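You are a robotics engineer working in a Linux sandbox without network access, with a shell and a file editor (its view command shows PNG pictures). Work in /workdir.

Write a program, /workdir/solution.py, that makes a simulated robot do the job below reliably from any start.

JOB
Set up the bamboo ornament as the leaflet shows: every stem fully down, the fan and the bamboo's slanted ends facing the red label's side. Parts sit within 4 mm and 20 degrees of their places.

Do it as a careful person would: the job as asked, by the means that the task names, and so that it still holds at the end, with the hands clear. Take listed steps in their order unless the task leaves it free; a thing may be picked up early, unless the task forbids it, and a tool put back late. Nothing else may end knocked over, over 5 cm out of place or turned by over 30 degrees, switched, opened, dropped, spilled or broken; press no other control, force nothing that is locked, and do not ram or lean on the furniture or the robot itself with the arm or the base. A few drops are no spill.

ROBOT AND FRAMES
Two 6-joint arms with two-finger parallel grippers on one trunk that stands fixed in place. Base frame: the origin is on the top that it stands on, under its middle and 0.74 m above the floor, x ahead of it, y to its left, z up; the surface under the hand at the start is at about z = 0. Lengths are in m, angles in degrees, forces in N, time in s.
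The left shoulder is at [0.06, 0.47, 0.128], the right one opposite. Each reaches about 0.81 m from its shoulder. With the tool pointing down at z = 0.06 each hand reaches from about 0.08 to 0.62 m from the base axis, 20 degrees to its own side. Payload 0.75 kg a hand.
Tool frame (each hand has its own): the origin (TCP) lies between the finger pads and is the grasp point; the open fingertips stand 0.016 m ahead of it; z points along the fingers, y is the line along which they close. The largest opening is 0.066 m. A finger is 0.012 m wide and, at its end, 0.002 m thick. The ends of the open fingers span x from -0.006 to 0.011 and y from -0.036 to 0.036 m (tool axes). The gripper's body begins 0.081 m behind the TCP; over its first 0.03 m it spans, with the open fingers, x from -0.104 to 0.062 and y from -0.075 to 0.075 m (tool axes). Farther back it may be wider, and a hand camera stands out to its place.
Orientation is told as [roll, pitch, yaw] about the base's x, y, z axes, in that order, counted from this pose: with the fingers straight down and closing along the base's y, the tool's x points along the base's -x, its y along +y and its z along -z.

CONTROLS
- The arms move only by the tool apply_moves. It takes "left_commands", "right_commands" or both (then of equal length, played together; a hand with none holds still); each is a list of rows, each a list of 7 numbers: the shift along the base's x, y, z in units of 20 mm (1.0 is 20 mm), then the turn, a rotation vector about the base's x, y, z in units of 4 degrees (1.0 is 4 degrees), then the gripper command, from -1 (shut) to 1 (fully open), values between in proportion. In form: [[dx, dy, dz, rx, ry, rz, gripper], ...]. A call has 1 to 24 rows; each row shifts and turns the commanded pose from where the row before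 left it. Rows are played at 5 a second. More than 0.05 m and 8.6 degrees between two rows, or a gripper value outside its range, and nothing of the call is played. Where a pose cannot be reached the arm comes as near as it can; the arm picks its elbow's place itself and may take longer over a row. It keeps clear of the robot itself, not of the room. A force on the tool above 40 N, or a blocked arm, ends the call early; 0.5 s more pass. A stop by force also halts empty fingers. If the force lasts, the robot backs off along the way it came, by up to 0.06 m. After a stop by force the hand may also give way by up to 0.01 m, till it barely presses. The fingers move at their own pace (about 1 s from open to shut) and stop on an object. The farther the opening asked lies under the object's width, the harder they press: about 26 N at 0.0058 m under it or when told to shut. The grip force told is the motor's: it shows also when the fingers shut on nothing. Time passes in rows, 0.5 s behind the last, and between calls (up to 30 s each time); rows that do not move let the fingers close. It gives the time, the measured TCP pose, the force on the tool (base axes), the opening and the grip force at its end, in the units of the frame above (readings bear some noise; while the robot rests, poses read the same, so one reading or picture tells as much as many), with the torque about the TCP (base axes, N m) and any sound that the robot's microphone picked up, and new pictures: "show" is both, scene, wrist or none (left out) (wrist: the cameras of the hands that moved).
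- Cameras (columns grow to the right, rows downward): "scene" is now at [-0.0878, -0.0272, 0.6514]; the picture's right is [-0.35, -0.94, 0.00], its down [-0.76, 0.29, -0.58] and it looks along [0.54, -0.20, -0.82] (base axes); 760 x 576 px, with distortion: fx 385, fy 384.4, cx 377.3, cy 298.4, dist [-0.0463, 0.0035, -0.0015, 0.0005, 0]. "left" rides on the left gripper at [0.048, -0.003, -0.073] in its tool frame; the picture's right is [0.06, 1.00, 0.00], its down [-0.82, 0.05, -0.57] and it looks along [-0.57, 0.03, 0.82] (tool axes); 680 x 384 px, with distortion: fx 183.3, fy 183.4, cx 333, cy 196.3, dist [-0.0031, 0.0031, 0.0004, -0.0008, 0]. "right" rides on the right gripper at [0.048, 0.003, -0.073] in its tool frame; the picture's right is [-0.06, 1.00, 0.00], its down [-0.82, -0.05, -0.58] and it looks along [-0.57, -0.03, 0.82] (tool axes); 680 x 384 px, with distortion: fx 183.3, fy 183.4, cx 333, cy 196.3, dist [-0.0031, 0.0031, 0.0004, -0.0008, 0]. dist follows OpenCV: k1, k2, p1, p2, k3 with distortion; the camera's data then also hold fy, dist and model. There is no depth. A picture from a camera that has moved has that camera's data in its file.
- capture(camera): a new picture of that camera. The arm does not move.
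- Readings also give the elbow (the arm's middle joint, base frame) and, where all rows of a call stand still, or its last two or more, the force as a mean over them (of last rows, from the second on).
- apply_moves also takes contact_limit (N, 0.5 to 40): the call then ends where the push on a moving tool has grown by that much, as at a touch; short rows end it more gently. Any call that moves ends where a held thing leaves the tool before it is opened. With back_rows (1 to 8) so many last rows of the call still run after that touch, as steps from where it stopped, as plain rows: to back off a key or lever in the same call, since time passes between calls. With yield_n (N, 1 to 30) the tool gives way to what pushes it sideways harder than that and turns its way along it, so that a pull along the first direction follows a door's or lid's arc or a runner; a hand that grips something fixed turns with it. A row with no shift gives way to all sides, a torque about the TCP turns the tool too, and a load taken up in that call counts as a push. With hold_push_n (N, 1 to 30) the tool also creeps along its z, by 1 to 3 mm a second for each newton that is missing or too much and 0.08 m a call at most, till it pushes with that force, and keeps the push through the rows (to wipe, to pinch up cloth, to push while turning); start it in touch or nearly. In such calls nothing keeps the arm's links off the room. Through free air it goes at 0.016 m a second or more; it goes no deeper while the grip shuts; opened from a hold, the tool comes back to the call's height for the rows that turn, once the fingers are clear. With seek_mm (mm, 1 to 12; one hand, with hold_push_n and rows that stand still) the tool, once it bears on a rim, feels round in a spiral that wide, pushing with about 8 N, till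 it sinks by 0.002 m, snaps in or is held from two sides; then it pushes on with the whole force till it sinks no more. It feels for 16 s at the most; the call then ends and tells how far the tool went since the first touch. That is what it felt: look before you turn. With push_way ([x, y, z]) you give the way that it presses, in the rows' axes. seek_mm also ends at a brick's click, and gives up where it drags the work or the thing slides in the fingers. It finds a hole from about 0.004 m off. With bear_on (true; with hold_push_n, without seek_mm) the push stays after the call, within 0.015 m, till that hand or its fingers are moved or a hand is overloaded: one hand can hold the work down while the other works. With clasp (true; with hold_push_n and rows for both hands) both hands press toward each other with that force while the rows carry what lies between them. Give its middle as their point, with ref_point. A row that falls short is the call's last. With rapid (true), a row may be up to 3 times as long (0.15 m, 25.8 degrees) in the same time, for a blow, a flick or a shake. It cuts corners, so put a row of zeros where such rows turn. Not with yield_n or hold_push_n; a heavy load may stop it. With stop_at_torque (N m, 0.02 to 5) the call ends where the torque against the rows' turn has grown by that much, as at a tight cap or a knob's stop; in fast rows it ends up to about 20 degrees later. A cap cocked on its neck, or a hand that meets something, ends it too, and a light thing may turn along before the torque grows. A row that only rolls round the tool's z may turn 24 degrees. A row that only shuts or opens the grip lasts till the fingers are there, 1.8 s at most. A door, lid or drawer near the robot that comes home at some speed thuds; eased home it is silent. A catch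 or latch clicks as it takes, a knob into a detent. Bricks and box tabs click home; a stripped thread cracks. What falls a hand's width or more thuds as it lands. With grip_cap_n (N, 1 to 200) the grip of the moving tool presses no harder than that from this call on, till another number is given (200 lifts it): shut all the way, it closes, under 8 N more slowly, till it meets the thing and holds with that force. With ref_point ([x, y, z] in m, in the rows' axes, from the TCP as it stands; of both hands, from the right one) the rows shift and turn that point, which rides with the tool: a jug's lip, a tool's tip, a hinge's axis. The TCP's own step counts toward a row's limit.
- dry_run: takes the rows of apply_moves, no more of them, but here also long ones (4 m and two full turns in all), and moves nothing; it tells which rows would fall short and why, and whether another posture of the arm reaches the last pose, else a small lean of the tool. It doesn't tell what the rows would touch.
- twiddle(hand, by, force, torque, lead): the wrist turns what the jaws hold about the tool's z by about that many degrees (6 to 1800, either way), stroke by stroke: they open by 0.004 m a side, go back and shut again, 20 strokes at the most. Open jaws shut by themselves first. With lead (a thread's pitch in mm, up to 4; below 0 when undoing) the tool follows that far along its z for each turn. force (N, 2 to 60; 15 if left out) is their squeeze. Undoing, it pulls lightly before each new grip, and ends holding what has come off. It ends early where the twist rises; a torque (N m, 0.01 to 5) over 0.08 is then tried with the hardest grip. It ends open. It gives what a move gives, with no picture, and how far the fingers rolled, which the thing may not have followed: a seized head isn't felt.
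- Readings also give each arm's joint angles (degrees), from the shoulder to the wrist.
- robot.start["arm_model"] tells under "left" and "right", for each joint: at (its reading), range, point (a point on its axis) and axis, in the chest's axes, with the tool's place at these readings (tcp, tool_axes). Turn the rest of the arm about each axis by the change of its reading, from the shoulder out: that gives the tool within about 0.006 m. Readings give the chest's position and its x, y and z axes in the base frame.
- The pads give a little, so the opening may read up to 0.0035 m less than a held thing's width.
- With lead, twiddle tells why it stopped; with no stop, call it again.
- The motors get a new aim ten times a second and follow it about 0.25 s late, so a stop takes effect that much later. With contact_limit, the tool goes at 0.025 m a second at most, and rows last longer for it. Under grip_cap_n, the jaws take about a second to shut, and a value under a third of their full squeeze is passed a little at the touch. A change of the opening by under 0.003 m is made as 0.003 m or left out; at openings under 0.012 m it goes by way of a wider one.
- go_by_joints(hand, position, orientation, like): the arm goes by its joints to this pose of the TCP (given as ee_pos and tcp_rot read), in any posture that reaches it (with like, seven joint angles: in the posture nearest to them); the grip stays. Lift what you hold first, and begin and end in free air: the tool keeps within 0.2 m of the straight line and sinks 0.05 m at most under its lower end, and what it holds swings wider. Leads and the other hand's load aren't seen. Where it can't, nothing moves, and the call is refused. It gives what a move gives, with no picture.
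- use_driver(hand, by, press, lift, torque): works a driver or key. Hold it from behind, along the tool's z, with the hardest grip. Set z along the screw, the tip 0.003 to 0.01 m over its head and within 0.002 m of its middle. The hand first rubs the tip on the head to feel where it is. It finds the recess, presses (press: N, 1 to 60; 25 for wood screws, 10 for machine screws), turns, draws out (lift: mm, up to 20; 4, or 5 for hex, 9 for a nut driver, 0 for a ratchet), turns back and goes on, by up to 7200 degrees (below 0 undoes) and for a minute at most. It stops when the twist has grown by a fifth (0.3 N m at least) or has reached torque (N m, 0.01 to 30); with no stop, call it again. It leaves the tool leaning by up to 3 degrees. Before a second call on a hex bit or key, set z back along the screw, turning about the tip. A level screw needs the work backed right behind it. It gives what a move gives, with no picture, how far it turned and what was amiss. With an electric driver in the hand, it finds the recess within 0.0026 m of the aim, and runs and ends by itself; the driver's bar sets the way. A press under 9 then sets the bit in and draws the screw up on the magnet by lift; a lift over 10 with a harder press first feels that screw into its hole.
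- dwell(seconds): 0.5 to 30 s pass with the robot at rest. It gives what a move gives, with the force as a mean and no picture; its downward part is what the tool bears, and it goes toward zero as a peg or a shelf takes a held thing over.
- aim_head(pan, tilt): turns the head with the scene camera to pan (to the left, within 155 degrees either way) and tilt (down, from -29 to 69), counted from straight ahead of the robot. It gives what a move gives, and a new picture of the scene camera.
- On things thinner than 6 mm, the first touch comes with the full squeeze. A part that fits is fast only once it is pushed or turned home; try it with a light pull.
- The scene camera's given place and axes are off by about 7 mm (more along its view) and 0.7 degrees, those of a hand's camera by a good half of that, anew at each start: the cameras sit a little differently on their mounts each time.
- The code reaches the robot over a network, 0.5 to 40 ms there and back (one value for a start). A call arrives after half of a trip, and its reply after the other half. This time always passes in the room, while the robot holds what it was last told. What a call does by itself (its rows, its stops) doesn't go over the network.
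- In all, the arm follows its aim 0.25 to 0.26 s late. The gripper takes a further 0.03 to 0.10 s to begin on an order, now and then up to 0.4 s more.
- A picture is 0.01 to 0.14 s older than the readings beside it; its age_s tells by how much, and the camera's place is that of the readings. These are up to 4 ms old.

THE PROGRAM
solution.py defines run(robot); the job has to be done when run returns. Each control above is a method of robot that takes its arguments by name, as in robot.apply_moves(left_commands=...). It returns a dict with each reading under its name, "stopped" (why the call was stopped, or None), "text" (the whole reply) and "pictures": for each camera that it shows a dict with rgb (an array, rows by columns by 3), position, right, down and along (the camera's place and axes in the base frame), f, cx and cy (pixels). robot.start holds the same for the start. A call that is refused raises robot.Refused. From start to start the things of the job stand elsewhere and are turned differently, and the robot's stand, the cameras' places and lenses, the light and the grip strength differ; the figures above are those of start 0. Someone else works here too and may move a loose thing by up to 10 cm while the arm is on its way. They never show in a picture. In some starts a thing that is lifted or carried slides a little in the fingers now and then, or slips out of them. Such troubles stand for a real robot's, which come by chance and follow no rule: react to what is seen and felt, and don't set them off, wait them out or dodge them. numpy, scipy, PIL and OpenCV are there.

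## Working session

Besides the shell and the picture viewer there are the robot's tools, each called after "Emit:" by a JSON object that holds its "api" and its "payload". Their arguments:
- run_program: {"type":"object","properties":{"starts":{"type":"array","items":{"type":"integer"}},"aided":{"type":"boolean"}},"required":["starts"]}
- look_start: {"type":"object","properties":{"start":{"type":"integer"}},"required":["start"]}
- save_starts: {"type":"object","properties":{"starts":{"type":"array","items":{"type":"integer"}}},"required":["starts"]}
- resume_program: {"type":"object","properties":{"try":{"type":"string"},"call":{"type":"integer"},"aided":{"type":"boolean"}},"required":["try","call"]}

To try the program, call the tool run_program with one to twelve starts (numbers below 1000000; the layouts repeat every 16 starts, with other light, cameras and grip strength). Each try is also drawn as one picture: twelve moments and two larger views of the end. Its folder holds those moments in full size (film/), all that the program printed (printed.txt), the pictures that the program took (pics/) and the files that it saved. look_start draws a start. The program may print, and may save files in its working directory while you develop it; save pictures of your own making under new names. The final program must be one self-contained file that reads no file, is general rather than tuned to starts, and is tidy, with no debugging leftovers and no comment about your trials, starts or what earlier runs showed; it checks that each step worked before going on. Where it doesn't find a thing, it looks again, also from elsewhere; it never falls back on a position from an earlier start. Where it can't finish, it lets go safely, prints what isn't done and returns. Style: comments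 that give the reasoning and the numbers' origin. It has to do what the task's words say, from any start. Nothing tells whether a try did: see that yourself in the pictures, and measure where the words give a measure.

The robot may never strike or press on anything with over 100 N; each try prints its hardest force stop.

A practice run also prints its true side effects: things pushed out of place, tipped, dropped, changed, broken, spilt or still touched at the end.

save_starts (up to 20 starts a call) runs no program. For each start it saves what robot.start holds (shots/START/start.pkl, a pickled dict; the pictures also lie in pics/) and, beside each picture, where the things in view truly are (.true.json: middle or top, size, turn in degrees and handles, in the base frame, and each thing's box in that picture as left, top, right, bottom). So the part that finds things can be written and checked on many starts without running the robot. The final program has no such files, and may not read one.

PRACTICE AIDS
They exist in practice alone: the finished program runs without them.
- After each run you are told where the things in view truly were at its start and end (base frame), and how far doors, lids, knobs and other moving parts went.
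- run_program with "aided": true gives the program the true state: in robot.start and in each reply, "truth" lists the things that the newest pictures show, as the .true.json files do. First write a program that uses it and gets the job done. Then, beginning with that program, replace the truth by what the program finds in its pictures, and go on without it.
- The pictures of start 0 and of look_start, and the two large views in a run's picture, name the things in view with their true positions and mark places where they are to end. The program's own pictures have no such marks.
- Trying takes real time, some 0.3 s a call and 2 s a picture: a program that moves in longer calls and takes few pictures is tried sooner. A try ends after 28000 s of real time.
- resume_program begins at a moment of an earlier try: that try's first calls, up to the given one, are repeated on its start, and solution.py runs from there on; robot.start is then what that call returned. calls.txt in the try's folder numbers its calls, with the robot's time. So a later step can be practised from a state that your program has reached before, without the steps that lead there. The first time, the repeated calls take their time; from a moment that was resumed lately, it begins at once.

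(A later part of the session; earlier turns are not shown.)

Emit:
{"api": "run_program", "payload": {"starts": [112,113,114,115,116,117,118,119,120,121,122,123], "aided": true}}

```text
start 112: the program ran to its end; ended at 715 s after 329 calls; force stops 0; side effects: none; picture: runs/020_start112/film.png
truly, at the start (base frame, m): ornament base middle [0.3, -0.157, 0.034], turned -109.0 degrees; short bamboo middle [0.315, 0.073, 0.069], turned -118.0 degrees; middle bamboo middle [0.335, 0.021, 0.084], turned 2.0 degrees; tall bamboo middle [0.295, 0.124, 0.099], turned -33.0 degrees; pine sprig middle [0.382, -0.34, 0.015], turned 10.0 degrees; pine sprig middle [0.135, -0.268, 0.015], turned -168.0 degrees; plum blossom sprig middle [0.233, -0.391, 0.069], turned -92.0 degrees; berry sprig middle [0.235, -0.319, 0.065], turned -92.0 degrees; purple kale rosette middle [0.19, 0.094, 0.038], turned -163.0 degrees; gold fan middle [0.26, 0.008, 0.051], turned -28.0 degrees; blue plug middle [0.328, 0.392, 0.007], turned -90.0 degrees; sprig stand middle [0.272, -0.356, 0.014], turned -92.0 degrees; yellow plug middle [0.33, 0.336, 0.007], turned -90.0 degrees; wiring chart middle [0.601, 0.54, 0.163], turned -90.0 degrees; yellow lead middle [0.22, 0.276, 0.003]; yellow plug middle [0.33, 0.216, 0.007], turned -90.0 degrees
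truly, at the end (base frame, m): ornament base middle [0.3, -0.157, 0.034], turned -109.0 degrees; short bamboo middle [0.299, -0.175, 0.098], turned -114.0 degrees; middle bamboo middle [0.31, -0.142, 0.113], turned -103.0 degrees; tall bamboo middle [0.338, -0.17, 0.128], turned -113.0 degrees; pine sprig middle [0.357, -0.123, 0.099], turned -128.0 degrees; pine sprig middle [0.325, -0.22, 0.099], turned -163.0 degrees; plum blossom sprig middle [0.311, -0.102, 0.098], turned 142.0 degrees; berry sprig middle [0.275, -0.206, 0.094], turned 8.0 degrees; purple kale rosette middle [0.265, -0.116, 0.073], turned -50.0 degrees; gold fan middle [0.247, -0.169, 0.08], turned -110.0 degrees; blue plug middle [0.328, 0.392, 0.007], turned -90.0 degrees; sprig stand middle [0.272, -0.357, 0.014], turned -91.0 degrees; yellow plug middle [0.33, 0.336, 0.007], turned -90.0 degrees; yellow lead middle [0.22, 0.276, 0.003]; wiring chart middle [0.601, 0.54, 0.163], turned -90.0 degrees; yellow plug middle [0.33, 0.216, 0.007], turned -90.0 degrees
The ornament is set up.

start 113: the program ran to its end; ended at 681 s after 320 calls; force stops 0; side effects: none; picture: runs/020_start113/film.png
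truly, at the start (base frame, m): ornament base middle [0.341, -0.166, 0.034], turned 179.0 degrees; short bamboo middle [0.383, 0.04, 0.069], turned -143.0 degrees; middle bamboo middle [0.38, -0.015, 0.084], turned -23.0 degrees; tall bamboo middle [0.387, 0.095, 0.099], turned -58.0 degrees; pine sprig middle [0.393, -0.301, 0.015], turned 32.0 degrees; pine sprig middle [0.161, -0.298, 0.015], turned -106.0 degrees; plum blossom sprig middle [0.26, -0.476, 0.077], turned -120.0 degrees; berry sprig middle [0.261, -0.398, 0.065], turned -120.0 degrees; purple kale rosette middle [0.201, -0.208, 0.038], turned -61.0 degrees; gold fan middle [0.306, 0.004, 0.051], turned -53.0 degrees; blue plug middle [0.378, 0.342, 0.007], turned -90.0 degrees; wiring chart middle [0.651, 0.49, 0.163], turned -90.0 degrees; yellow plug middle [0.38, 0.286, 0.007], turned -90.0 degrees; sprig stand middle [0.293, -0.434, 0.014], turned -97.0 degrees; yellow lead middle [0.27, 0.226, 0.003]; yellow plug middle [0.38, 0.166, 0.007], turned -90.0 degrees
truly, at the end (base frame, m): ornament base middle [0.341, -0.166, 0.034], turned 179.0 degrees; short bamboo middle [0.323, -0.171, 0.098], turned -180.0 degrees; middle bamboo middle [0.358, -0.172, 0.113], turned 172.0 degrees; tall bamboo middle [0.34, -0.206, 0.128], turned -172.0 degrees; pine sprig middle [0.29, -0.21, 0.099], turned 75.0 degrees; pine sprig middle [0.391, -0.211, 0.099], turned -141.0 degrees; plum blossom sprig middle [0.396, -0.156, 0.098], turned -23.0 degrees; berry sprig middle [0.286, -0.158, 0.094], turned -68.0 degrees; purple kale rosette middle [0.369, -0.121, 0.073], turned -75.0 degrees; gold fan middle [0.313, -0.12, 0.08], turned 178.0 degrees; sprig stand middle [0.293, -0.434, 0.014], turned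 -97.0 degrees; blue plug middle [0.378, 0.342, 0.007], turned -90.0 degrees; yellow plug middle [0.38, 0.286, 0.007], turned -90.0 degrees; yellow lead middle [0.27, 0.226, 0.003]; wiring chart middle [0.651, 0.49, 0.163], turned -90.0 degrees
The ornament is set up.

start 114: the program ran to its end; ended at 708 s after 327 calls; force stops 0; side effects: none; picture: runs/020_start114/film.png
truly, at the start (base frame, m): ornament base middle [0.301, -0.203, 0.034], turned -92.0 degrees; short bamboo middle [0.259, 0.022, 0.069], turned -135.0 degrees; middle bamboo middle [0.263, -0.033, 0.084], turned -15.0 degrees; tall bamboo middle [0.254, 0.077, 0.099], turned -50.0 degrees; pine sprig middle [0.143, -0.23, 0.015], turned 129.0 degrees; pine sprig middle [0.413, -0.413, 0.015], turned -57.0 degrees; plum blossom sprig middle [0.219, -0.425, 0.069], turned -78.0 degrees; berry sprig middle [0.204, -0.354, 0.065], turned -78.0 degrees; purple kale rosette middle [0.361, -0.02, 0.038], turned 54.0 degrees; gold fan middle [0.187, -0.024, 0.051], turned -45.0 degrees; wiring chart middle [0.601, 0.49, 0.163], turned -90.0 degrees; blue plug middle [0.328, 0.342, 0.007], turned -90.0 degrees; yellow plug middle [0.33, 0.286, 0.007], turned -90.0 degrees; sprig stand middle [0.249, -0.382, 0.014], turned -78.0 degrees; yellow lead middle [0.22, 0.226, 0.003]; yellow plug middle [0.33, 0.166, 0.007], turned -90.0 degrees
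truly, at the end (base frame, m): ornament base middle [0.301, -0.203, 0.034], turned -92.0 degrees; short bamboo middle [0.305, -0.219, 0.098], turned -87.0 degrees; middle bamboo middle [0.307, -0.186, 0.113], turned -96.0 degrees; tall bamboo middle [0.341, -0.204, 0.128], turned -92.0 degrees; pine sprig middle [0.347, -0.154, 0.099], turned 44.0 degrees; pine sprig middle [0.343, -0.255, 0.099], turned -164.0 degrees; plum blossom sprig middle [0.295, -0.148, 0.098], turned -124.0 degrees; berry sprig middle [0.291, -0.258, 0.094], turned 50.0 degrees; purple kale rosette middle [0.256, -0.173, 0.073], turned 16.0 degrees; gold fan middle [0.254, -0.229, 0.08], turned -93.0 degrees; sprig stand middle [0.248, -0.382, 0.014], turned -78.0 degrees; blue plug middle [0.328, 0.342, 0.007], turned -90.0 degrees; yellow plug middle [0.33, 0.286, 0.007], turned -90.0 degrees; wiring chart middle [0.601, 0.49, 0.163], turned -90.0 degrees; yellow lead middle [0.22, 0.226, 0.003]
The ornament is set up.

start 115: the program ran to its end; ended at 879 s after 388 calls; force stops 0; side effects: none; picture: runs/020_start115/film.png
truly, at the start (base frame, m): ornament base middle [0.212, -0.186, 0.034], turned -24.0 degrees; short bamboo middle [0.367, 0.023, 0.069], turned -134.0 degrees; middle bamboo middle [0.372, -0.032, 0.084], turned -14.0 degrees; tall bamboo middle [0.361, 0.077, 0.099], turned -49.0 degrees; pine sprig middle [0.389, -0.221, 0.015], turned -151.0 degrees; pine sprig middle [0.23, -0.524, 0.015], turned 70.0 degrees; plum blossom sprig middle [0.344, -0.422, 0.069], turned -91.0 degrees; berry sprig middle [0.346, -0.35, 0.065], turned -91.0 degrees; purple kale rosette middle [0.201, -0.037, 0.038], turned 66.0 degrees; gold fan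 middle [0.296, -0.025, 0.051], turned -44.0 degrees; sprig stand middle [0.383, -0.387, 0.014], turned -91.0 degrees; blue plug middle [0.378, 0.342, 0.007], turned -90.0 degrees; wiring chart middle [0.651, 0.49, 0.163], turned -90.0 degrees; yellow plug middle [0.38, 0.286, 0.007], turned -90.0 degrees; yellow lead middle [0.27, 0.226, 0.003]; yellow plug middle [0.38, 0.166, 0.007], turned -90.0 degrees
truly, at the end (base frame, m): ornament base middle [0.212, -0.186, 0.034], turned -24.0 degrees; short bamboo middle [0.23, -0.189, 0.098], turned -19.0 degrees; middle bamboo middle [0.199, -0.175, 0.113], turned -25.0 degrees; tall bamboo middle [0.228, -0.15, 0.128], turned -22.0 degrees; pine sprig middle [0.277, -0.166, 0.099], turned -148.0 degrees; pine sprig middle [0.183, -0.126, 0.099], turned 97.0 degrees; plum blossom sprig middle [0.159, -0.172, 0.098], turned -6.0 degrees; berry sprig middle [0.259, -0.216, 0.094], turned 101.0 degrees; purple kale rosette middle [0.168, -0.217, 0.073], turned -129.0 degrees; gold fan middle [0.22, -0.239, 0.08], turned -20.0 degrees; sprig stand middle [0.38, -0.388, 0.014], turned -91.0 degrees; blue plug middle [0.378, 0.342, 0.007], turned -90.0 degrees; yellow plug middle [0.38, 0.286, 0.007], turned -90.0 degrees; yellow lead middle [0.27, 0.226, 0.003]
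Trying again: the gold fan is not seen in the fingers
Trying again: something holds the right hand up
The ornament is set up.

start 116: the program ran to its end; ended at 695 s after 339 calls; force stops 0; side effects: none; picture: runs/020_start116/film.png
truly, at the start (base frame, m): ornament base middle [0.241, -0.148, 0.034], turned 117.0 degrees; short bamboo middle [0.318, 0.073, 0.069], turned -140.0 degrees; middle bamboo middle [0.318, 0.018, 0.084], turned -20.0 degrees; tall bamboo middle [0.319, 0.128, 0.099], turned -55.0 degrees; pine sprig middle [0.302, -0.375, 0.07], turned 18.0 degrees; pine sprig middle [0.269, -0.461, 0.015], turned 58.0 degrees; plum blossom sprig middle [0.229, -0.375, 0.069], turned -88.0 degrees; berry sprig middle [0.226, -0.303, 0.065], turned -88.0 degrees; purple kale rosette middle [0.147, 0.027, 0.038], turned -96.0 degrees; gold fan middle [0.243, 0.033, 0.051], turned -50.0 degrees; wiring chart middle [0.601, 0.54, 0.163], turned -90.0 degrees; sprig stand middle [0.265, -0.337, 0.014], turned -88.0 degrees; blue plug middle [0.328, 0.392, 0.007], turned -90.0 degrees; yellow plug middle [0.33, 0.336, 0.007], turned -90.0 degrees; yellow plug middle [0.33, 0.216, 0.007], turned -90.0 degrees; yellow lead middle [0.219, 0.276, 0.003]
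truly, at the end (base frame, m): ornament base middle [0.241, -0.148, 0.034], turned 117.0 degrees; short bamboo middle [0.228, -0.136, 0.098], turned 122.0 degrees; middle bamboo middle [0.244, -0.166, 0.113], turned 106.0 degrees; tall bamboo middle [0.205, -0.166, 0.128], turned 113.0 degrees; pine sprig middle [0.225, -0.214, 0.099], turned -15.0 degrees; pine sprig middle [0.179, -0.122, 0.099], turned 111.0 degrees; plum blossom sprig middle [0.273, -0.194, 0.098], turned -75.0 degrees; berry sprig middle [0.224, -0.096, 0.094], turned -99.0 degrees; purple kale rosette middle [0.295, -0.152, 0.073], turned -69.0 degrees; gold fan middle [0.27, -0.103, 0.08], turned -63.0 degrees; blue plug middle [0.328, 0.392, 0.007], turned -90.0 degrees; sprig stand middle [0.263, -0.338, 0.014], turned -88.0 degrees; yellow plug middle [0.33, 0.336, 0.007], turned -90.0 degrees; yellow lead middle [0.219, 0.276, 0.003]; wiring chart middle [0.601, 0.54, 0.163], turned -90.0 degrees; yellow plug middle [0.33, 0.216, 0.007], turned -90.0 degrees
The ornament is set up.

start 117: the program ran to its end; ended at 806 s after 345 calls; force stops 0; side effects: none; picture: runs/020_start117/film.png
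truly, at the start (base frame, m): ornament base middle [0.287, -0.14, 0.034], turned -83.0 degrees; short bamboo middle [0.257, 0.074, 0.069], turned -118.0 degrees; middle bamboo middle [0.277, 0.023, 0.084], turned 2.0 degrees; tall bamboo middle [0.237, 0.125, 0.099], turned -33.0 degrees; pine sprig middle [0.162, -0.258, 0.015], turned 23.0 degrees; pine sprig middle [0.12, -0.142, 0.015], turned 104.0 degrees; plum blossom sprig middle [0.28, -0.434, 0.069], turned -89.0 degrees; berry sprig middle [0.279, -0.362, 0.065], turned -89.0 degrees; purple kale rosette middle [0.369, 0.122, 0.038], turned -60.0 degrees; gold fan middle [0.202, 0.009, 0.051], turned -28.0 degrees; sprig stand middle [0.317, -0.398, 0.014], turned -89.0 degrees; blue plug middle [0.328, 0.392, 0.007], turned -90.0 degrees; yellow plug middle [0.33, 0.336, 0.007], turned -90.0 degrees; wiring chart middle [0.601, 0.54, 0.163], turned -90.0 degrees; ornament leaflet middle [0.522, -0.24, 0.133], turned -85.0 degrees; yellow lead middle [0.22, 0.276, 0.003]
truly, at the end (base frame, m): ornament base middle [0.287, -0.14, 0.034], turned -83.0 degrees; short bamboo middle [0.294, -0.156, 0.098], turned -76.0 degrees; middle bamboo middle [0.289, -0.122, 0.113], turned -87.0 degrees; tall bamboo middle [0.326, -0.135, 0.128], turned -86.0 degrees; pine sprig middle [0.325, -0.083, 0.099], turned 32.0 degrees; pine sprig middle [0.337, -0.184, 0.099], turned 22.0 degrees; plum blossom sprig middle [0.271, -0.087, 0.098], turned -101.0 degrees; berry sprig middle [0.286, -0.195, 0.094], turned 51.0 degrees; purple kale rosette middle [0.238, -0.118, 0.073], turned -118.0 degrees; gold fan middle [0.245, -0.173, 0.08], turned 97.0 degrees; sprig stand middle [0.318, -0.398, 0.014], turned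 -89.0 degrees; blue plug middle [0.328, 0.392, 0.007], turned -90.0 degrees; yellow plug middle [0.33, 0.336, 0.007], turned -90.0 degrees; wiring chart middle [0.601, 0.54, 0.163], turned -90.0 degrees; yellow lead middle [0.22, 0.276, 0.003]; ornament leaflet middle [0.522, -0.24, 0.133], turned -85.0 degrees
Trying again: no way was found to take the pine sprig
The ornament is set up.

start 118: the program ran to its end; ended at 1244 s after 588 calls; force stops 0; side effects: none; picture: runs/020_start118/film.png
truly, at the start (base frame, m): ornament base middle [0.349, -0.185, 0.034], turned 88.0 degrees; short bamboo middle [0.354, 0.07, 0.069], turned -134.0 degrees; middle bamboo middle [0.36, 0.015, 0.084], turned -14.0 degrees; tall bamboo middle [0.349, 0.124, 0.099], turned -49.0 degrees; pine sprig middle [0.254, -0.073, 0.015], turned 89.0 degrees; pine sprig middle [0.369, -0.472, 0.015], turned 31.0 degrees; plum blossom sprig middle [0.28, -0.384, 0.069], turned -90.0 degrees; berry sprig middle [0.281, -0.312, 0.065], turned -90.0 degrees; purple kale rosette middle [0.549, 0.103, 0.038], turned 5.0 degrees; gold fan middle [0.284, 0.023, 0.051], turned -44.0 degrees; bamboo stand middle [0.32, 0.066, 0.014], turned -84.0 degrees; yellow plug middle [0.38, 0.216, 0.007], turned -90.0 degrees; sprig stand middle [0.318, -0.348, 0.014], turned -90.0 degrees; yellow lead middle [0.27, 0.276, 0.003]; ornament leaflet middle [0.601, -0.191, 0.133], turned -90.0 degrees; yellow plug middle [0.38, 0.336, 0.007], turned -90.0 degrees
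truly, at the end (base frame, m): ornament base middle [0.349, -0.185, 0.034], turned 88.0 degrees; short bamboo middle [0.345, -0.168, 0.098], turned 84.0 degrees; middle bamboo middle [0.343, -0.202, 0.113], turned 92.0 degrees; tall bamboo middle [0.309, -0.184, 0.128], turned 87.0 degrees; pine sprig middle [0.307, -0.132, 0.099], turned 74.0 degrees; pine sprig middle [0.303, -0.234, 0.099], turned -170.0 degrees; plum blossom sprig middle [0.355, -0.24, 0.098], turned 111.0 degrees; berry sprig middle [0.36, -0.131, 0.094], turned 58.0 degrees; purple kale rosette middle [0.165, 0.035, 0.014], turned 120.0 degrees; gold fan middle [0.396, -0.159, 0.08], turned -98.0 degrees; sprig stand middle [0.317, -0.35, 0.014], turned -90.0 degrees; blue plug middle [0.378, 0.392, 0.007], turned -90.0 degrees; yellow plug middle [0.38, 0.336, 0.007], turned -90.0 degrees; yellow lead middle [0.27, 0.276, 0.003]; yellow plug middle [0.38, 0.216, 0.007], turned -90.0 degrees
Giving up: the kale rosette could not be set
Not in place: kale rosette

start 119: the program ran to its end; ended at 789 s after 339 calls; force stops 0; side effects: none; picture: runs/020_start119/film.png
truly, at the start (base frame, m): ornament base middle [0.268, -0.173, 0.034], turned 96.0 degrees; short bamboo middle [0.256, 0.052, 0.069], turned -116.0 degrees; middle bamboo middle [0.278, 0.001, 0.084], turned 4.0 degrees; tall bamboo middle [0.233, 0.102, 0.099], turned -31.0 degrees; pine sprig middle [0.396, -0.264, 0.015], turned 78.0 degrees; pine sprig middle [0.106, -0.243, 0.015], turned -133.0 degrees; plum blossom sprig middle [0.292, -0.386, 0.069], turned -90.0 degrees; berry sprig middle [0.292, -0.314, 0.065], turned -90.0 degrees; purple kale rosette middle [0.169, 0.113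, 0.03], turned 88.0 degrees; gold fan middle [0.203, -0.015, 0.051], turned -26.0 degrees; sprig stand middle [0.33, -0.35, 0.014], turned -90.0 degrees; blue plug middle [0.378, 0.392, 0.007], turned -90.0 degrees; yellow plug middle [0.38, 0.336, 0.007], turned -90.0 degrees; wiring chart middle [0.651, 0.54, 0.163], turned -90.0 degrees; yellow lead middle [0.27, 0.276, 0.003]; yellow plug middle [0.38, 0.216, 0.007], turned -90.0 degrees
truly, at the end (base frame, m): ornament base middle [0.268, -0.173, 0.034], turned 96.0 degrees; short bamboo middle [0.261, -0.157, 0.098], turned 100.0 degrees; middle bamboo middle [0.265, -0.191, 0.113], turned 91.0 degrees; tall bamboo middle [0.228, -0.177, 0.128], turned 89.0 degrees; pine sprig middle [0.219, -0.127, 0.099], turned 37.0 degrees; pine sprig middle [0.23, -0.229, 0.099], turned 162.0 degrees; plum blossom sprig middle [0.282, -0.227, 0.098], turned -100.0 degrees; berry sprig middle [0.27, -0.117, 0.094], turned -169.0 degrees; purple kale rosette middle [0.317, -0.196, 0.073], turned -53.0 degrees; gold fan middle [0.311, -0.14, 0.08], turned 96.0 degrees; sprig stand middle [0.329, -0.35, 0.014], turned -90.0 degrees; blue plug middle [0.378, 0.392, 0.007], turned -90.0 degrees; yellow plug middle [0.38, 0.336, 0.007], turned -90.0 degrees; yellow lead middle [0.27, 0.276, 0.003]; yellow plug middle [0.38, 0.216, 0.007], turned -90.0 degrees
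The ornament is set up.

start 120: the program ran to its end; ended at 952 s after 419 calls; force stops 0; side effects: none; picture: runs/020_start120/film.png
truly, at the start (base frame, m): ornament base middle [0.222, -0.164, 0.034], turned 127.0 degrees; short bamboo middle [0.408, 0.077, 0.069], turned -138.0 degrees; middle bamboo middle [0.41, 0.022, 0.084], turned -18.0 degrees; tall bamboo middle [0.406, 0.132, 0.099], turned -53.0 degrees; pine sprig middle [0.225, -0.366, 0.015], turned -163.0 degrees; pine sprig middle [0.387, -0.113, 0.015], turned -178.0 degrees; plum blossom sprig middle [0.309, -0.418, 0.069], turned -86.0 degrees; berry sprig middle [0.304, -0.346, 0.065], turned -86.0 degrees; purple kale rosette middle [0.137, 0.12, 0.038], turned -104.0 degrees; gold fan middle [0.335, 0.034, 0.051], turned -48.0 degrees; blue plug middle [0.378, 0.392, 0.007], turned -90.0 degrees; yellow plug middle [0.38, 0.336, 0.007], turned -90.0 degrees; wiring chart middle [0.651, 0.54, 0.163], turned -90.0 degrees; yellow lead middle [0.27, 0.276, 0.003]; yellow plug middle [0.38, 0.216, 0.007], turned -90.0 degrees; sprig stand middle [0.344, -0.379, 0.014], turned -86.0 degrees
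truly, at the end (base frame, m): ornament base middle [0.222, -0.164, 0.034], turned 127.0 degrees; short bamboo middle [0.208, -0.153, 0.098], turned 132.0 degrees; middle bamboo middle [0.227, -0.181, 0.113], turned 123.0 degrees; tall bamboo middle [0.19, -0.188, 0.128], turned 124.0 degrees; pine sprig middle [0.155, -0.15, 0.099], turned 121.0 degrees; pine sprig middle [0.218, -0.231, 0.099], turned -157.0 degrees; plum blossom sprig middle [0.261, -0.203, 0.098], turned -31.0 degrees; berry sprig middle [0.194, -0.115, 0.094], turned -88.0 degrees; purple kale rosette middle [0.275, -0.159, 0.073], turned 68.0 degrees; gold fan middle [0.241, -0.114, 0.08], turned -52.0 degrees; sprig stand middle [0.343, -0.38, 0.014], turned -87.0 degrees; blue plug middle [0.378, 0.392, 0.007], turned -90.0 degrees; yellow plug middle [0.38, 0.336, 0.007], turned -90.0 degrees; yellow lead middle [0.27, 0.276, 0.003]; yellow plug middle [0.38, 0.216, 0.007], turned -90.0 degrees
Trying again: no way was found to take the pine sprig
Trying again: no way was found to take the pine sprig
Trying again: no way was found to take the pine sprig
The ornament is set up.

start 121: the program ran to its end; ended at 712 s after 331 calls; force stops 0; side effects: none; picture: runs/020_start121/film.png
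truly, at the start (base frame, m): ornament base middle [0.301, -0.18, 0.034], turned -161.0 degrees; short bamboo middle [0.395, 0.035, 0.069], turned -152.0 degrees; middle bamboo middle [0.384, -0.019, 0.084], turned -32.0 degrees; tall bamboo middle [0.407, 0.088, 0.099], turned -67.0 degrees; pine sprig middle [0.202, -0.36, 0.015], turned -12.0 degrees; pine sprig middle [0.344, -0.531, 0.015], turned -58.0 degrees; plum blossom sprig middle [0.298, -0.399, 0.069], turned -88.0 degrees; berry sprig middle [0.296, -0.327, 0.065], turned -88.0 degrees; purple kale rosette middle [0.12, -0.104, 0.038], turned -65.0 degrees; gold fan middle [0.314, 0.011, 0.051], turned -62.0 degrees; wiring chart middle [0.651, 0.49, 0.163], turned -90.0 degrees; blue plug middle [0.378, 0.342, 0.007], turned -90.0 degrees; sprig stand middle [0.335, -0.362, 0.014], turned -88.0 degrees; yellow plug middle [0.38, 0.286, 0.007], turned -90.0 degrees; yellow lead middle [0.27, 0.226, 0.003]; ornament leaflet middle [0.585, -0.257, 0.133], turned -99.0 degrees
truly, at the end (base frame, m): ornament base middle [0.301, -0.18, 0.034], turned -161.0 degrees; short bamboo middle [0.287, -0.191, 0.098], turned -156.0 degrees; middle bamboo middle [0.319, -0.179, 0.113], turned -160.0 degrees; tall bamboo middle [0.314, -0.218, 0.128], turned -160.0 degrees; pine sprig middle [0.268, -0.238, 0.099], turned 63.0 degrees; pine sprig middle [0.363, -0.205, 0.099], turned -132.0 degrees; plum blossom sprig middle [0.35, -0.154, 0.098], turned -124.0 degrees; berry sprig middle [0.247, -0.191, 0.094], turned 115.0 degrees; purple kale rosette middle [0.312, -0.127, 0.073], turned -46.0 degrees; gold fan middle [0.259, -0.146, 0.08], turned -161.0 degrees; sprig stand middle [0.335, -0.361, 0.014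], turned -88.0 degrees; blue plug middle [0.378, 0.342, 0.007], turned -90.0 degrees; yellow plug middle [0.38, 0.286, 0.007], turned -90.0 degrees; yellow lead middle [0.27, 0.226, 0.003]; wiring chart middle [0.651, 0.49, 0.163], turned -90.0 degrees
The ornament is set up.

start 122: the program ran to its end; ended at 722 s after 325 calls; force stops 0; side effects: none; picture: runs/020_start122/film.png
truly, at the start (base frame, m): ornament base middle [0.222, -0.18, 0.034], turned -87.0 degrees; short bamboo middle [0.407, 0.003, 0.069], turned -145.0 degrees; middle bamboo middle [0.402, -0.052, 0.084], turned -25.0 degrees; tall bamboo middle [0.412, 0.058, 0.099], turned -60.0 degrees; pine sprig middle [0.195, -0.32, 0.015], turned -80.0 degrees; pine sprig middle [0.382, -0.221, 0.015], turned 64.0 degrees; plum blossom sprig middle [0.304, -0.439, 0.069], turned -95.0 degrees; berry sprig middle [0.31, -0.367, 0.065], turned -95.0 degrees; purple kale rosette middle [0.085, -0.025, 0.038], turned -76.0 degrees; gold fan middle [0.329, -0.03, 0.051], turned -55.0 degrees; sprig stand middle [0.344, -0.406, 0.014], turned -95.0 degrees; blue plug middle [0.378, 0.342, 0.007], turned -90.0 degrees; ornament leaflet middle [0.583, -0.244, 0.133], turned -89.0 degrees; yellow plug middle [0.38, 0.286, 0.007], turned -90.0 degrees; wiring chart middle [0.651, 0.49, 0.163], turned -90.0 degrees; yellow lead middle [0.27, 0.226, 0.003]
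truly, at the end (base frame, m): ornament base middle [0.222, -0.18, 0.034], turned -87.0 degrees; short bamboo middle [0.228, -0.197, 0.098], turned -82.0 degrees; middle bamboo middle [0.226, -0.163, 0.113], turned -91.0 degrees; tall bamboo middle [0.262, -0.178, 0.128], turned -91.0 degrees; pine sprig middle [0.269, -0.229, 0.099], turned -151.0 degrees; pine sprig middle [0.264, -0.127, 0.099], turned -109.0 degrees; plum blossom sprig middle [0.211, -0.126, 0.098], turned 95.0 degrees; berry sprig middle [0.217, -0.235, 0.094], turned 28.0 degrees; purple kale rosette middle [0.175, -0.155, 0.073], turned -161.0 degrees; gold fan middle [0.178, -0.211, 0.08], turned 93.0 degrees; sprig stand middle [0.344, -0.407, 0.014], turned -94.0 degrees; blue plug middle [0.378, 0.342, 0.007], turned -90.0 degrees; yellow plug middle [0.38, 0.286, 0.007], turned -90.0 degrees; yellow lead middle [0.27, 0.226, 0.003]
The ornament is set up.

start 123: the program ran to its end; ended at 707 s after 344 calls; force stops 0; side effects: none; picture: runs/020_start123/film.png
truly, at the start (base frame, m): ornament base middle [0.147, -0.141, 0.034], turned 179.0 degrees; short bamboo middle [0.332, 0.099, 0.069], turned -124.0 degrees; middle bamboo middle [0.347, 0.046, 0.084], turned -4.0 degrees; tall bamboo middle [0.317, 0.152, 0.099], turned -39.0 degrees; pine sprig middle [0.291, -0.188, 0.015], turned -161.0 degrees; pine sprig middle [0.155, -0.285, 0.015], turned -45.0 degrees; plum blossom sprig middle [0.248, -0.39, 0.069], turned -94.0 degrees; berry sprig middle [0.254, -0.318, 0.065], turned -94.0 degrees; purple kale rosette middle [0.231, 0.168, 0.03], turned -144.0 degrees; gold fan middle [0.271, 0.04, 0.051], turned -34.0 degrees; wiring chart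 middle [0.601, 0.54, 0.163], turned -90.0 degrees; sprig stand middle [0.289, -0.357, 0.014], turned -94.0 degrees; blue plug middle [0.328, 0.392, 0.007], turned -90.0 degrees; yellow plug middle [0.33, 0.336, 0.007], turned -90.0 degrees; yellow plug middle [0.33, 0.216, 0.007], turned -90.0 degrees; ornament leaflet middle [0.537, -0.144, 0.133], turned -96.0 degrees
truly, at the end (base frame, m): ornament base middle [0.147, -0.141, 0.034], turned 179.0 degrees; short bamboo middle [0.13, -0.145, 0.098], turned 180.0 degrees; middle bamboo middle [0.164, -0.146, 0.113], turned -178.0 degrees; tall bamboo middle [0.146, -0.18, 0.128], turned 179.0 degrees; pine sprig middle [0.197, -0.186, 0.099], turned -135.0 degrees; pine sprig middle [0.095, -0.183, 0.099], turned 72.0 degrees; plum blossom sprig middle [0.202, -0.133, 0.098], turned 167.0 degrees; berry sprig middle [0.092, -0.132, 0.094], turned -69.0 degrees; purple kale rosette middle [0.176, -0.095, 0.073], turned 164.0 degrees; gold fan middle [0.12, -0.094, 0.08], turned 179.0 degrees; sprig stand middle [0.289, -0.356, 0.014], turned -95.0 degrees; blue plug middle [0.328, 0.392, 0.007], turned -90.0 degrees; yellow plug middle [0.33, 0.336, 0.007], turned -90.0 degrees; yellow lead middle [0.22, 0.276, 0.003]; wiring chart middle [0.601, 0.54, 0.163], turned -90.0 degrees; yellow plug middle [0.33, 0.216, 0.007], turned -90.0 degrees
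The ornament is set up.
```

```bash
cd /workdir; python summ.py 020 | cut -c1-170 | grep -v "fit#" | head -90
```

```text
## 020_start112 ['END 715.1 329 pictures 118 cpu 100.894253602 r 95781.44099998474 []']
## 020_start113 ['END 680.8 320 pictures 115 cpu 84.655079349 r 95712.1335902214 []']
  108 3 pine  base True [-1.4 0.8 0. ]
  114 3 pine  base True [1.6 0.2 0.1]
  145 4 pine  base False [0. 0. 0.]
## 020_start114 ['END 708.0 327 pictures 117 cpu 99.270539225 r 95778.72960662842 []']
  147 4 pine  base True [ 0.2 -1.1 -0. ]
## 020_start115 ['END 878.8 388 pictures 141 cpu 117.271421089 r 96015.98562693596 []']
  146 4 pine  base True [0.1 1.1 0. ]
  220 6 plum  base False [0. 0. 0.]
  222 6 plum  base False [0. 0. 0.]
  261 7 gold  [604 c279 cpu86 r95636] recover ('TROUBLE', Unseen('the gold fan is not seen in the fingers'), [0.0029, 0.0655])
  262 7 gold  [608 c281 cpu86 r95643] put_down
  263 7 gold  [628 c289 cpu87 r95678] search
  273 7 gold  [661 c297 cpu92 r95720] take_stock 5
  290 7 gold  [679 c304 cpu96 r95746] recover ('TROUBLE', Trouble('something holds the right hand up'), [0.04, 0.0655])
  291 7 gold  [679 c304 cpu96 r95746] search
  301 7 gold  [723 c315 cpu100 r95793] take_stock 5
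  324 7 gold  base True [-0.2 1.1 0.1]
  327 7 gold  base True [-0.1 -1.3 0.1]
## 020_start116 ['END 694.6 339 pictures 124 cpu 93.934014477 r 95791.56700921059 []']
  96 2 tall  [252 c92 cpu53 r95073] insert ('right', 'turned 160')
  190 4 pine  base True [-1. 0.7 0.2]
## 020_start117 ['END 805.5 345 pictures 123 cpu 127.454879233 r 95894.82902789116 []']
  148 4 pine  [390 c153 cpu79 r95288] recover ('TROUBLE', Trouble('no way was found to take the pine sprig'), [0.0458, 0.066])
  149 4 pine  [390 c153 cpu79 r95288] search
  160 4 pine  [447 c167 cpu84 r95363] take_stock 5
  304 8 kale  lower (-0.4 0.5 3.6|1.9) (-0.3 -0.7 0.6|3.7) (-0.3 -0.6 0.1|3.4) (-0.4 -0.7 0.3|2.1) (-0.3 -0.7 0.3|-0.8)
## 020_start118 ['END 1244.1 588 pictures 160 cpu 143.478396439 r 96646.1392827034 [8]']
  36 0 short [164 c38 cpu41 r94867] insert ('right', 'turned 240')
  59 0 short base True [-1. 0.5 -0.1]
  242 7 gold  lower (-0.4 1.3 10.4|4.3) (-1.0 -0.7 2.5|3.4) (0.1 -0.2 1.9|5.6) (1.1 -0.1 1.9|13.8) (-0.2 -0.9 2.1|-2.7)
  246 7 gold  lower (1.0 1.8 11.3|3.8) (0.5 -0.9 3.5|1.8) (0.4 -1.0 3.0|8.5) (1.3 -0.9 2.8|12.5) (0.8 -0.7 2.9|-3.6)
  250 7 gold  lower (0.1 1.9 6.3|4.1) (-1.6 1.1 4.3|1.5) (-0.4 0.7 3.1|13.3) (0.5 0.9 2.9|14.8) (1.1 -0.3 3.0|-3.1)
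  254 7 gold  lower (0.5 -0.1 9.4|2.5) (-0.4 -2.0 3.1|4.6) (-0.1 -1.9 3.1|8.7) (0.4 -1.8 3.2|14.8) (0.2 -1.8 3.5|-1.1)
  258 7 gold  lower (3.0 0.7 8.3|4.1) (1.2 0.7 5.7|2.5) (1.8 1.2 2.9|6.6) (2.0 1.3 2.9|9.4) (2.2 1.4 2.9|8.8) (2.1 1.5 3.0|0.8)
  277 8 kale  [742 c385 cpu84 r95812] hand_over
  288 8 kale  [769 c397 cpu88 r95849] hand_over
  299 8 kale  [800 c410 cpu91 r95892] hand_over
  310 8 kale  [833 c423 cpu95 r95934] hand_over
  321 8 kale  [868 c437 cpu99 r95989] hand_over
  332 8 kale  [898 c449 cpu104 r96039] hand_over
  343 8 kale  [922 c460 cpu106 r96081] hand_over
  354 8 kale  [955 c472 cpu112 r96145] hand_over
  365 8 kale  [978 c483 cpu114 r96185] hand_over
  376 8 kale  [1006 c495 cpu118 r96234] hand_over
  387 8 kale  [1038 c508 cpu121 r96292] hand_over
  398 8 kale  [1069 c521 cpu125 r96346] hand_over
  409 8 kale  [1093 c532 cpu127 r96388] hand_over
  420 8 kale  [1126 c544 cpu131 r96443] hand_over
  431 8 kale  [1158 c557 cpu134 r96496] hand_over
  442 8 kale  [1199 c570 cpu141 r96567] hand_over
  452 8 kale  [1223 c581 cpu143 r96612] put_down
## 020_start119 ['END 789.2 339 pictures 120 cpu 109.811838541 r 95851.12333750725 []']
  116 3 pine  base True [-1.7 0.4 -0.2]
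  241 7 gold  base True [ 0. 1.3 -0. ]
## 020_start120 ['END 951.9 419 pictures 154 cpu 134.426293203 r 96092.60043263435 []']
  113 2 tall  [312 c128 cpu59 r95158] insert ('right', 'turned 170')
  185 3 pine  base True [-0.5 -1.2 -0.6]
  195 4 pine  [505 c225 cpu78 r95469] recover ('TROUBLE', Trouble('no way was found to take the pine sprig'), [0.058, 0.0659])
  196 4 pine  [505 c225 cpu78 r95469] search
  208 4 pine  [557 c238 cpu84 r95529] take_stock 5
  222 4 pine  [557 c238 cpu86 r95531] recover ('TROUBLE', Trouble('no way was found to take the pine sprig'), [0.0659, 0.0659])
  223 4 pine  [557 c238 cpu86 r95531] search
  236 4 pine  [593 c245 cpu92 r95575] take_stock 5
  250 4 pine  [593 c245 cpu93 r95576] recover ('TROUBLE', Trouble('no way was found to take the pine sprig'), [0.0659, 0.0659])
  251 4 pine  [593 c245 cpu93 r95576] search
  253 4 pine  base True [-0.2 -1.3 -0.2]
  264 4 pine  [638 c254 cpu98 r95631] take_stock 5
  292 4 pine  base True [1.1 0.8 0.2]
## 020_start121 ['END 712.2 331 pictures 120 cpu 96.868071161 r 95781.31204509735 []']
  104 3 pine  base False [0. 0. 0.]
  134 4 pine  base False [0. 0. 0.]
  165 5 berry base True [-1.1 -0.1 0.1]
  254 8 kale  lower (-1.0 1.2 6.7|-3.2) (-0.1 -0.2 4.8|-4.0) (-0.3 -0.6 9.0|-3.6)
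## 020_start122 ['END 721.8 325 pictures 117 cpu 103.804794118 r 95819.95295524597 []']
  168 4 pine  base False [0. 0. 0.]
  297 8 kale  base True [-0.5 1.1 0. ]
## 020_start123 ['END 706.7 344 pictures 125 cpu 90.905925397 r 95759.19239664078 []']
  35 0 short [132 c29 cpu38 r94763] insert ('left', 'turned 290')
  36 0 short base True [ 1.2 0.6 -0.1]
```

```bash
cd /workdir && sed -n 222,312p runs/020_start118/log.txt | cut -c1-200
```

```text
     sight -> foot [ -0.4  -0.3 -17.3] axis [ 0.1 -0.6]
      fit#128 plum  [104, 105] 0.76/79  [ 0.  -0.1  0.9  0.3  0.3  0. ] TRUE [ 0.2 -0.2 -0.4] tilt 0/0 yaw 111.0/117 col 0.22
     verify -> plum   z 0.9 yaw 30
[632 c295 cpu77 r95634] fill ================ 7 gold fan
     first_grasp -> cost 1.2
[632 c295 cpu77 r95635] pick ('right', 'gold fan', 'h80 t0 d0 az180', 'TRUE [-1.1 -1.9  1.2] tilt 0/1 yaw -45.0/-47')
      fit#129 gold  [106] 1.04/53  [-0.  -1.3  0.2 -1.4 -0.   2.1] TRUE [ 0.3 -0.5  1.1] tilt 0/0 yaw -45.0/-45 col -0.14
       settle [ 0.9  2.1 -0.1  1.1  0.1  1.9] 1 [-1.  -1.1  0.1  0.2  0.  -0.1]
       settle [ 0.1 -0.8 -3.6  0.3 -0.1  0.2] 1 [-0.6  0.4 -0.1 -0.3 -0.2 -0.4]
       shut 3.0 27.5
      fit#130 gold  [107] 1.00/23  [-0.2  0.2 -0.  -0.1  0.1  1.1] TRUE [ 0.  -0.3  1.3] tilt 1/1 yaw -45.0/-44
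      fit#131 block [107] 0.87/91  [-2.9  0.7  0.   0.   0.  -0.8] 
     pick -> width 3.0 force [ -3.2 -11.3  -3.7]
     seating -> cost 1.1
[652 c307 cpu78 r95664] insert ('right', 'turned 180')
      fit#132 gold  [108, 109] 1.31/90  [ 0.3 -0.   1.8  0.3 -0.2  0.3] TRUE [ 0.1 -2.  -1.3] tilt 0/0 yaw -92.0/-92
     sight -> foot [ 2.  -0.8 27.3] axis [-0.  -0.2]
       settle [ 1.  -1.8 -5.3 -0.  -0.2 -0.4] 1 [-0.7 -0.2  0.3  0.2 -0.2  0.2]
      fit#133 gold  [110, 111] 1.25/103  [-0.5  0.3  0.7 -0.1 -1.3  0.6] TRUE [ 0.2 -1.4 -1.5] tilt 0/1 yaw -92.0/-92
     sight -> foot [-0.4  1.8 15.5] axis [-0.  -1.2]
     lower (-0.4 1.3 10.4|4.3) (-1.0 -0.7 2.5|3.4) (0.1 -0.2 1.9|5.6) (1.1 -0.1 1.9|13.8) (-0.2 -0.9 2.1|-2.7)
      fit#134 gold  [112, 113] 1.15/115  [-0.4  0.2  1.3  0.3 -1.6  0.3] TRUE [ 0.1 -2.3 -3.6] tilt 0/3 yaw -92.0/-92
     sight -> foot [0.7 1.8 3.7] axis [-0.  -3.1]
       settle [ 3.2  0.4  1.  -0.5 -2.7 -0.9] 1 [-0.7  0.3 -1.8  0.4 -0.3  0.1]
     lower (1.0 1.8 11.3|3.8) (0.5 -0.9 3.5|1.8) (0.4 -1.0 3.0|8.5) (1.3 -0.9 2.8|12.5) (0.8 -0.7 2.9|-3.6)
      fit#135 gold  [114, 115] 1.10/64  [-0.6  0.5  0.  -0.8  0.3  1. ] TRUE [ 0.9 -1.8 -2.7] tilt 3/1 yaw -94.0/-92
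     sight -> foot [ 0.5 -1.1  3.7] axis [-1.2  0. ]
       settle [ 1.5  1.5  1.4  1.   0.4 -0.7] 0 [ 1.5  1.5  1.4  1.   0.4 -0.7]
     lower (0.1 1.9 6.3|4.1) (-1.6 1.1 4.3|1.5) (-0.4 0.7 3.1|13.3) (0.5 0.9 2.9|14.8) (1.1 -0.3 3.0|-3.1)
      fit#136 gold  [116, 117] 1.05/66  [ 0.1  0.4  0.2  0.  -0.1  0.4] TRUE [ 0.2 -1.8 -3.5] tilt 3/1 yaw -93.0/-91
     sight -> foot [ 1.8 -1.1  3.5] axis [-1.4 -0.2]
       settle [ 2.3  1.2  1.9  0.9  0.2 -1.2] 1 [-0.2  0.8 -0.5  0.3  0.  -0.3]
     lower (0.5 -0.1 9.4|2.5) (-0.4 -2.0 3.1|4.6) (-0.1 -1.9 3.1|8.7) (0.4 -1.8 3.2|14.8) (0.2 -1.8 3.5|-1.1)
      fit#137 gold  [118, 119] 1.11/66  [ 0.1 -0.3  0.1  0.   0.1 -0.6] TRUE [ 0.4 -1.7 -2.9] tilt 2/1 yaw -95.0/-93
     sight -> foot [ 1.9 -0.8  3.9] axis [-0.5 -0.5]
       settle [ 3.2  0.1  0.5 -0.   0.   0.6] 1 [ 1.1 -1.1 -0.8 -0.1  0.2  0.1]
     lower (3.0 0.7 8.3|4.1) (1.2 0.7 5.7|2.5) (1.8 1.2 2.9|6.6) (2.0 1.3 2.9|9.4) (2.2 1.4 2.9|8.8) (2.1 1.5 3.0|0.8)
      fit#138 gold  [120, 121] 1.12/69  [ 0.2 -0.4 -0.8  0.4  0.8 -0.4] TRUE [ 0.2 -1.8 -2.4] tilt 2/0 yaw -94.0/-93
     sight -> foot [1.9 0.4 2.4] axis [-0.1 -0. ]
       settle [ 1.6 -1.5 -0.3 -0.3  0.7  0.5] 0 [ 1.6 -1.5 -0.3 -0.3  0.7  0.5]
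     lower (-0.2 1.0 9.1|3.2) (0.7 1.9 2.7|2.9) (-0.2 2.7 -1.0|2.7) (-0.5 2.7 -4.3|2.9) (-0.4 2.9 -8.2|3.2) (-0.6 2.6 -13.4|2.9) (-0.3 2.7 -18.5|4.1)
      fit#139 gold  [122, 123] 1.10/67  [ 0.2  0.  -0.7 -0.2  1.   0.2] TRUE [-0.  -1.8 -2. ] tilt 3/2 yaw -94.0/-93
     sight -> foot [ -0.3   1.4 -20. ] axis [0.1 1.8]
      fit#140 gold  [124, 125] 0.97/100  [-0.  -0.1  1.1  0.3 -0.1 -4.5] TRUE [ 0.1 -0.2 -1.1] tilt 0/0 yaw -98.0/-98 col 0.20
     verify -> gold   z 1.1 yaw 175
[723 c376 cpu82 r95790] fill ================ 8 kale rosette
     first_grasp -> cost 37.8
[723 c376 cpu84 r95791] pick ('left', 'kale rosette', 'h62 t50 d0 az190', '')
      fit#141 kale  [126] 1.41/118  [ 2.5  0.7  0.5  0.2 -1.2  0. ] TRUE [ 1.2  0.6 -0.4] tilt 0/1 yaw 5.0/-158 col -0.21
       settle [ 2.  -1.3  5.7  0.1 -1.2 -0.3] 0 [ 2.  -1.3  5.7  0.1 -1.2 -0.3]
       settle [ 0.2  0.6  0.8 -0.4  0.1  0.3] 0 [ 0.2  0.6  0.8 -0.4  0.1  0.3]
       shut 37.7 27.3
      fit#142 kale  [127] 1.31/110  [-1.3 -0.   1.1 -0.6 -0.4  0. ] TRUE [ 1.4  2.2 -1.2] tilt 0/1 yaw 5.0/-158
     pick -> width 37.7 force [-1.8  2.  -5.2]
     seating -> cost inf
[742 c385 cpu84 r95812] hand_over 
[747 c386 cpu86 r95821] pick ('right', 'kale rosette', 'h29 t180 d0 az270', 'TRUE [-1.1 -0.8 -1. ] tilt 84/85 yaw -22.0/-102')
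      fit#143 kale  [128, 129] 1.12/173  [ 0.3 -0.4 -2.5 -0.2 -2.   0. ] TRUE [0.2 0.6 0.1] tilt 84/83 yaw -22.0/-110
      fit#144 kale  [128, 129] 1.10/174  [ 0.2 -0.4 -2.6 -0.1 -2.2  0. ] TRUE [0.3 0.7 0.1] tilt 84/83 yaw -22.0/-110
      fit#145 kale  [128, 129] 1.10/174  [ 0.2 -0.4 -2.6 -0.1 -2.2  0. ] TRUE [0.3 0.7 0.1] tilt 84/83 yaw -22.0/-110
      fit#146 kale  [128, 129] 1.10/174  [ 0.2 -0.4 -2.6 -0.1 -2.2  0. ] TRUE [0.3 0.7 0.1] tilt 84/83 yaw -22.0/-110
       settle [-1.2 -0.   6.   2.1  0.2  0.2] 1 [-1.   0.3  0.5 -0.   0.1  0.1]
       settle [-0.4  0.6 -0.2  0.2 -0.2 -0.4] 0 [-0.4  0.6 -0.2  0.2 -0.2 -0.4]
       shut 10.0 28.3
     pick -> width 10.0 force [-0.5 -3.8  2.9]
     seating -> cost inf
[769 c397 cpu88 r95849] hand_over 
[785 c400 cpu89 r95870] pick ('left', 'kale rosette', 'h62 t10 d0 az190', 'TRUE [-0.4  1.2  0.8] tilt 77/77 yaw -67.0/119')
      fit#147 kale  [130, 131] 1.10/117  [-0.4  0.3 -0.6  0.1  0.3  0. ] TRUE [0.7 0.7 1.2] tilt 77/77 yaw -67.0/119
      fit#148 kale  [130, 131] 1.10/118  [-0.9  0.5 -0.1  0.2  1.1  0. ] TRUE [0.5 0.2 0.8] tilt 77/78 yaw -67.0/119
      fit#149 kale  [130, 131] 1.10/118  [-0.9  0.4 -0.1  0.2  1.   0. ] TRUE [0.5 0.3 0.8] tilt 77/78 yaw -67.0/119
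      fit#150 kale  [130, 131] 1.10/118  [-0.9  0.4 -0.1  0.1  1.1  0. ] TRUE [0.5 0.3 0.8] tilt 77/78 yaw -67.0/119
       settle [-2.9  0.7  0.3 -0.2 -0.   0.7] 0 [-2.9  0.7  0.3 -0.2 -0.   0.7]
       settle [ 2.2  2.4  1.2 -0.1  0.2 -0.3] 1 [-0.2 -0.4  0.7  0.2 -0.1 -0.2]
       shut 37.4 28.0
     pick -> width 37.4 force [ 1.6 -2.1 -0.6]
     seating -> cost inf
[800 c410 cpu91 r95892] hand_over 
[815 c414 cpu94 r95908] pick ('right', 'kale rosette', 'h16 t180 d0 az280', 'TRUE [0.1 0.5 2.2] tilt 77/77 yaw -45.0/146')
      fit#151 kale  [132, 133] 0.82/119  [-0.5 -0.1  0.3 -0.1  0.2  0. ] TRUE [0.4 0.3 1.1] tilt 77/77 yaw -45.0/146
      fit#152 kale  [132, 133] 0.83/118  [-0.6 -0.   0.5 -0.3  0.2  0. ] TRUE [0.3 0.1 1. ] tilt 77/77 yaw -45.0/146
      fit#153 kale  [132, 133] 0.83/118  [-0.7 -0.1  0.5 -0.2  0.1  0. ] TRUE [0.3 0.1 0.9] tilt 77/77 yaw -45.0/146
      fit#154 kale  [132, 133] 0.83/118  [-0.8 -0.1  0.5 -0.2 -0.1  0. ] TRUE [0.3 0.1 0.8] tilt 77/77 yaw -45.0/146
       settle [-2.3 -2.3  0.7 -0.5  0.2  0.1] 0 [-2.3 -2.3  0.7 -0.5  0.2  0.1]
       settle [-0.4 -0.2  1.7  0.1 -0.3  0.1] 0 [-0.4 -0.2  1.7  0.1 -0.3  0.1]
       shut 9.6 27.8
     pick -> width 10.0 force [-0.3 -5.9  1.6]
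     seating -> cost inf
[833 c423 cpu95 r95934] hand_over 
[852 c426 cpu98 r95961] pick ('left', 'kale rosette', 'h62 t0 d0 az170', 'TRUE [-0.5  1.6  1.3] tilt 85/85 yaw -65.0/119')
      fit#155 kale  [134, 135] 1.07/123  [-1.3  0.1 -0.5  0.  -0.5  0. ] TRUE [0.1 0.5 0.2] tilt 85/85 yaw -65.0/118
```

```bash
cd /workdir && for r in 013_start6 018_start70 019_start86 020_start118; do echo == $r; awk '/fill =.* 8 kale/{f=1} f' runs/$r/log.txt | grep "first_grasp\|\] pick\|seating\|insert" | cut -c1-100 | sed 's/.*\] pick//' | head -20 | tr '\n' ' ' | sed 's/  */ /g; s/.kale rosette., //g'; echo; done
```

```text
== 013_start6
 first_grasp -> cost 22.2 ('left', 'h16 t60 d-7 az230', 'TRUE [-0.8 -1.5 -0.2] ti seating -> cost inf ('right', 'h62 t30 d-7 az60', 'TRUE [ 1. -0.5 0.6] ti seating -> cost 2.9 [712 c344 cpu96 r71666] insert ('right', 'turned 0') 
== 018_start70
 first_grasp -> cost 21.5 ('left', 'h16 t60 d-12 az260', 'TRUE [-1.9 -1. 0.6] seating -> cost inf ('right', 'h62 t30 d-7 az90', 'TRUE [1.8 1.6 0.7] tilt seating -> cost 2.1 [771 c347 cpu127 r84282] insert ('right', 'turned 330') first_grasp -> cost 41.4 ('right', 'h62 t90 d-7 az240', 'TRUE [ 0.4 -1. -1. ] seating -> cost 4.7 [1035 c414 cpu160 r84555] insert ('right', 'turned 150') first_grasp -> cost 2.4 ('right', 'gold fan', 'h80 t0 d-7 az0', 'TRUE [0.2 0.3 1.5] tilt 0/1 seating -> cost 0.8 [1161 c472 cpu175 r84710] insert ('right', 'turned 0') 
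== 019_start86
 first_grasp -> cost 21.7 ('left', 'h16 t60 d-12 az80', 'TRUE [-1.5 -1.1 0.7] t seating -> cost inf ('right', 'h62 t30 d-7 az250', 'TRUE [-0.3 0.8 0.2] seating -> cost 1.9 [861 c386 cpu152 r89212] insert ('right', 'turned 170') first_grasp -> cost 0.6 ('right', 'pine sprig', 'h109 t20 d0 az240', 'TRUE [-0.4 -1.1 0.8] ti seating -> cost 0.3 [986 c432 cpu169 r89367] insert ('right', 'turned 80') 
== 020_start118
 first_grasp -> cost 37.8 ('left', 'h62 t50 d0 az190', '') seating -> cost inf ('right', 'h29 t180 d0 az270', 'TRUE [-1.1 -0.8 -1. ] t seating -> cost inf ('left', 'h62 t10 d0 az190', 'TRUE [-0.4 1.2 0.8] til seating -> cost inf ('right', 'h16 t180 d0 az280', 'TRUE [0.1 0.5 2.2] tilt seating -> cost inf ('left', 'h62 t0 d0 az170', 'TRUE [-0.5 1.6 1.3] tilt seating -> cost inf ('right', 'h16 t180 d0 az70', 'TRUE [ 0.3 -0.3 0.1] t seating -> cost inf ('left', 'h62 t10 d0 az330', 'TRUE [-0.3 0.1 0.6] ti seating -> cost inf ('right', 'h16 t180 d0 az230', 'TRUE [-0.5 -0.3 0.3] seating -> cost inf ('left', 'h62 t0 d0 az160', 'TRUE [0.3 0.4 1.1] tilt 8 seating -> cost inf ('right', 'h16 t180 d0 az270', 'TRUE [ 0.3 -0.5 0.4] 
```

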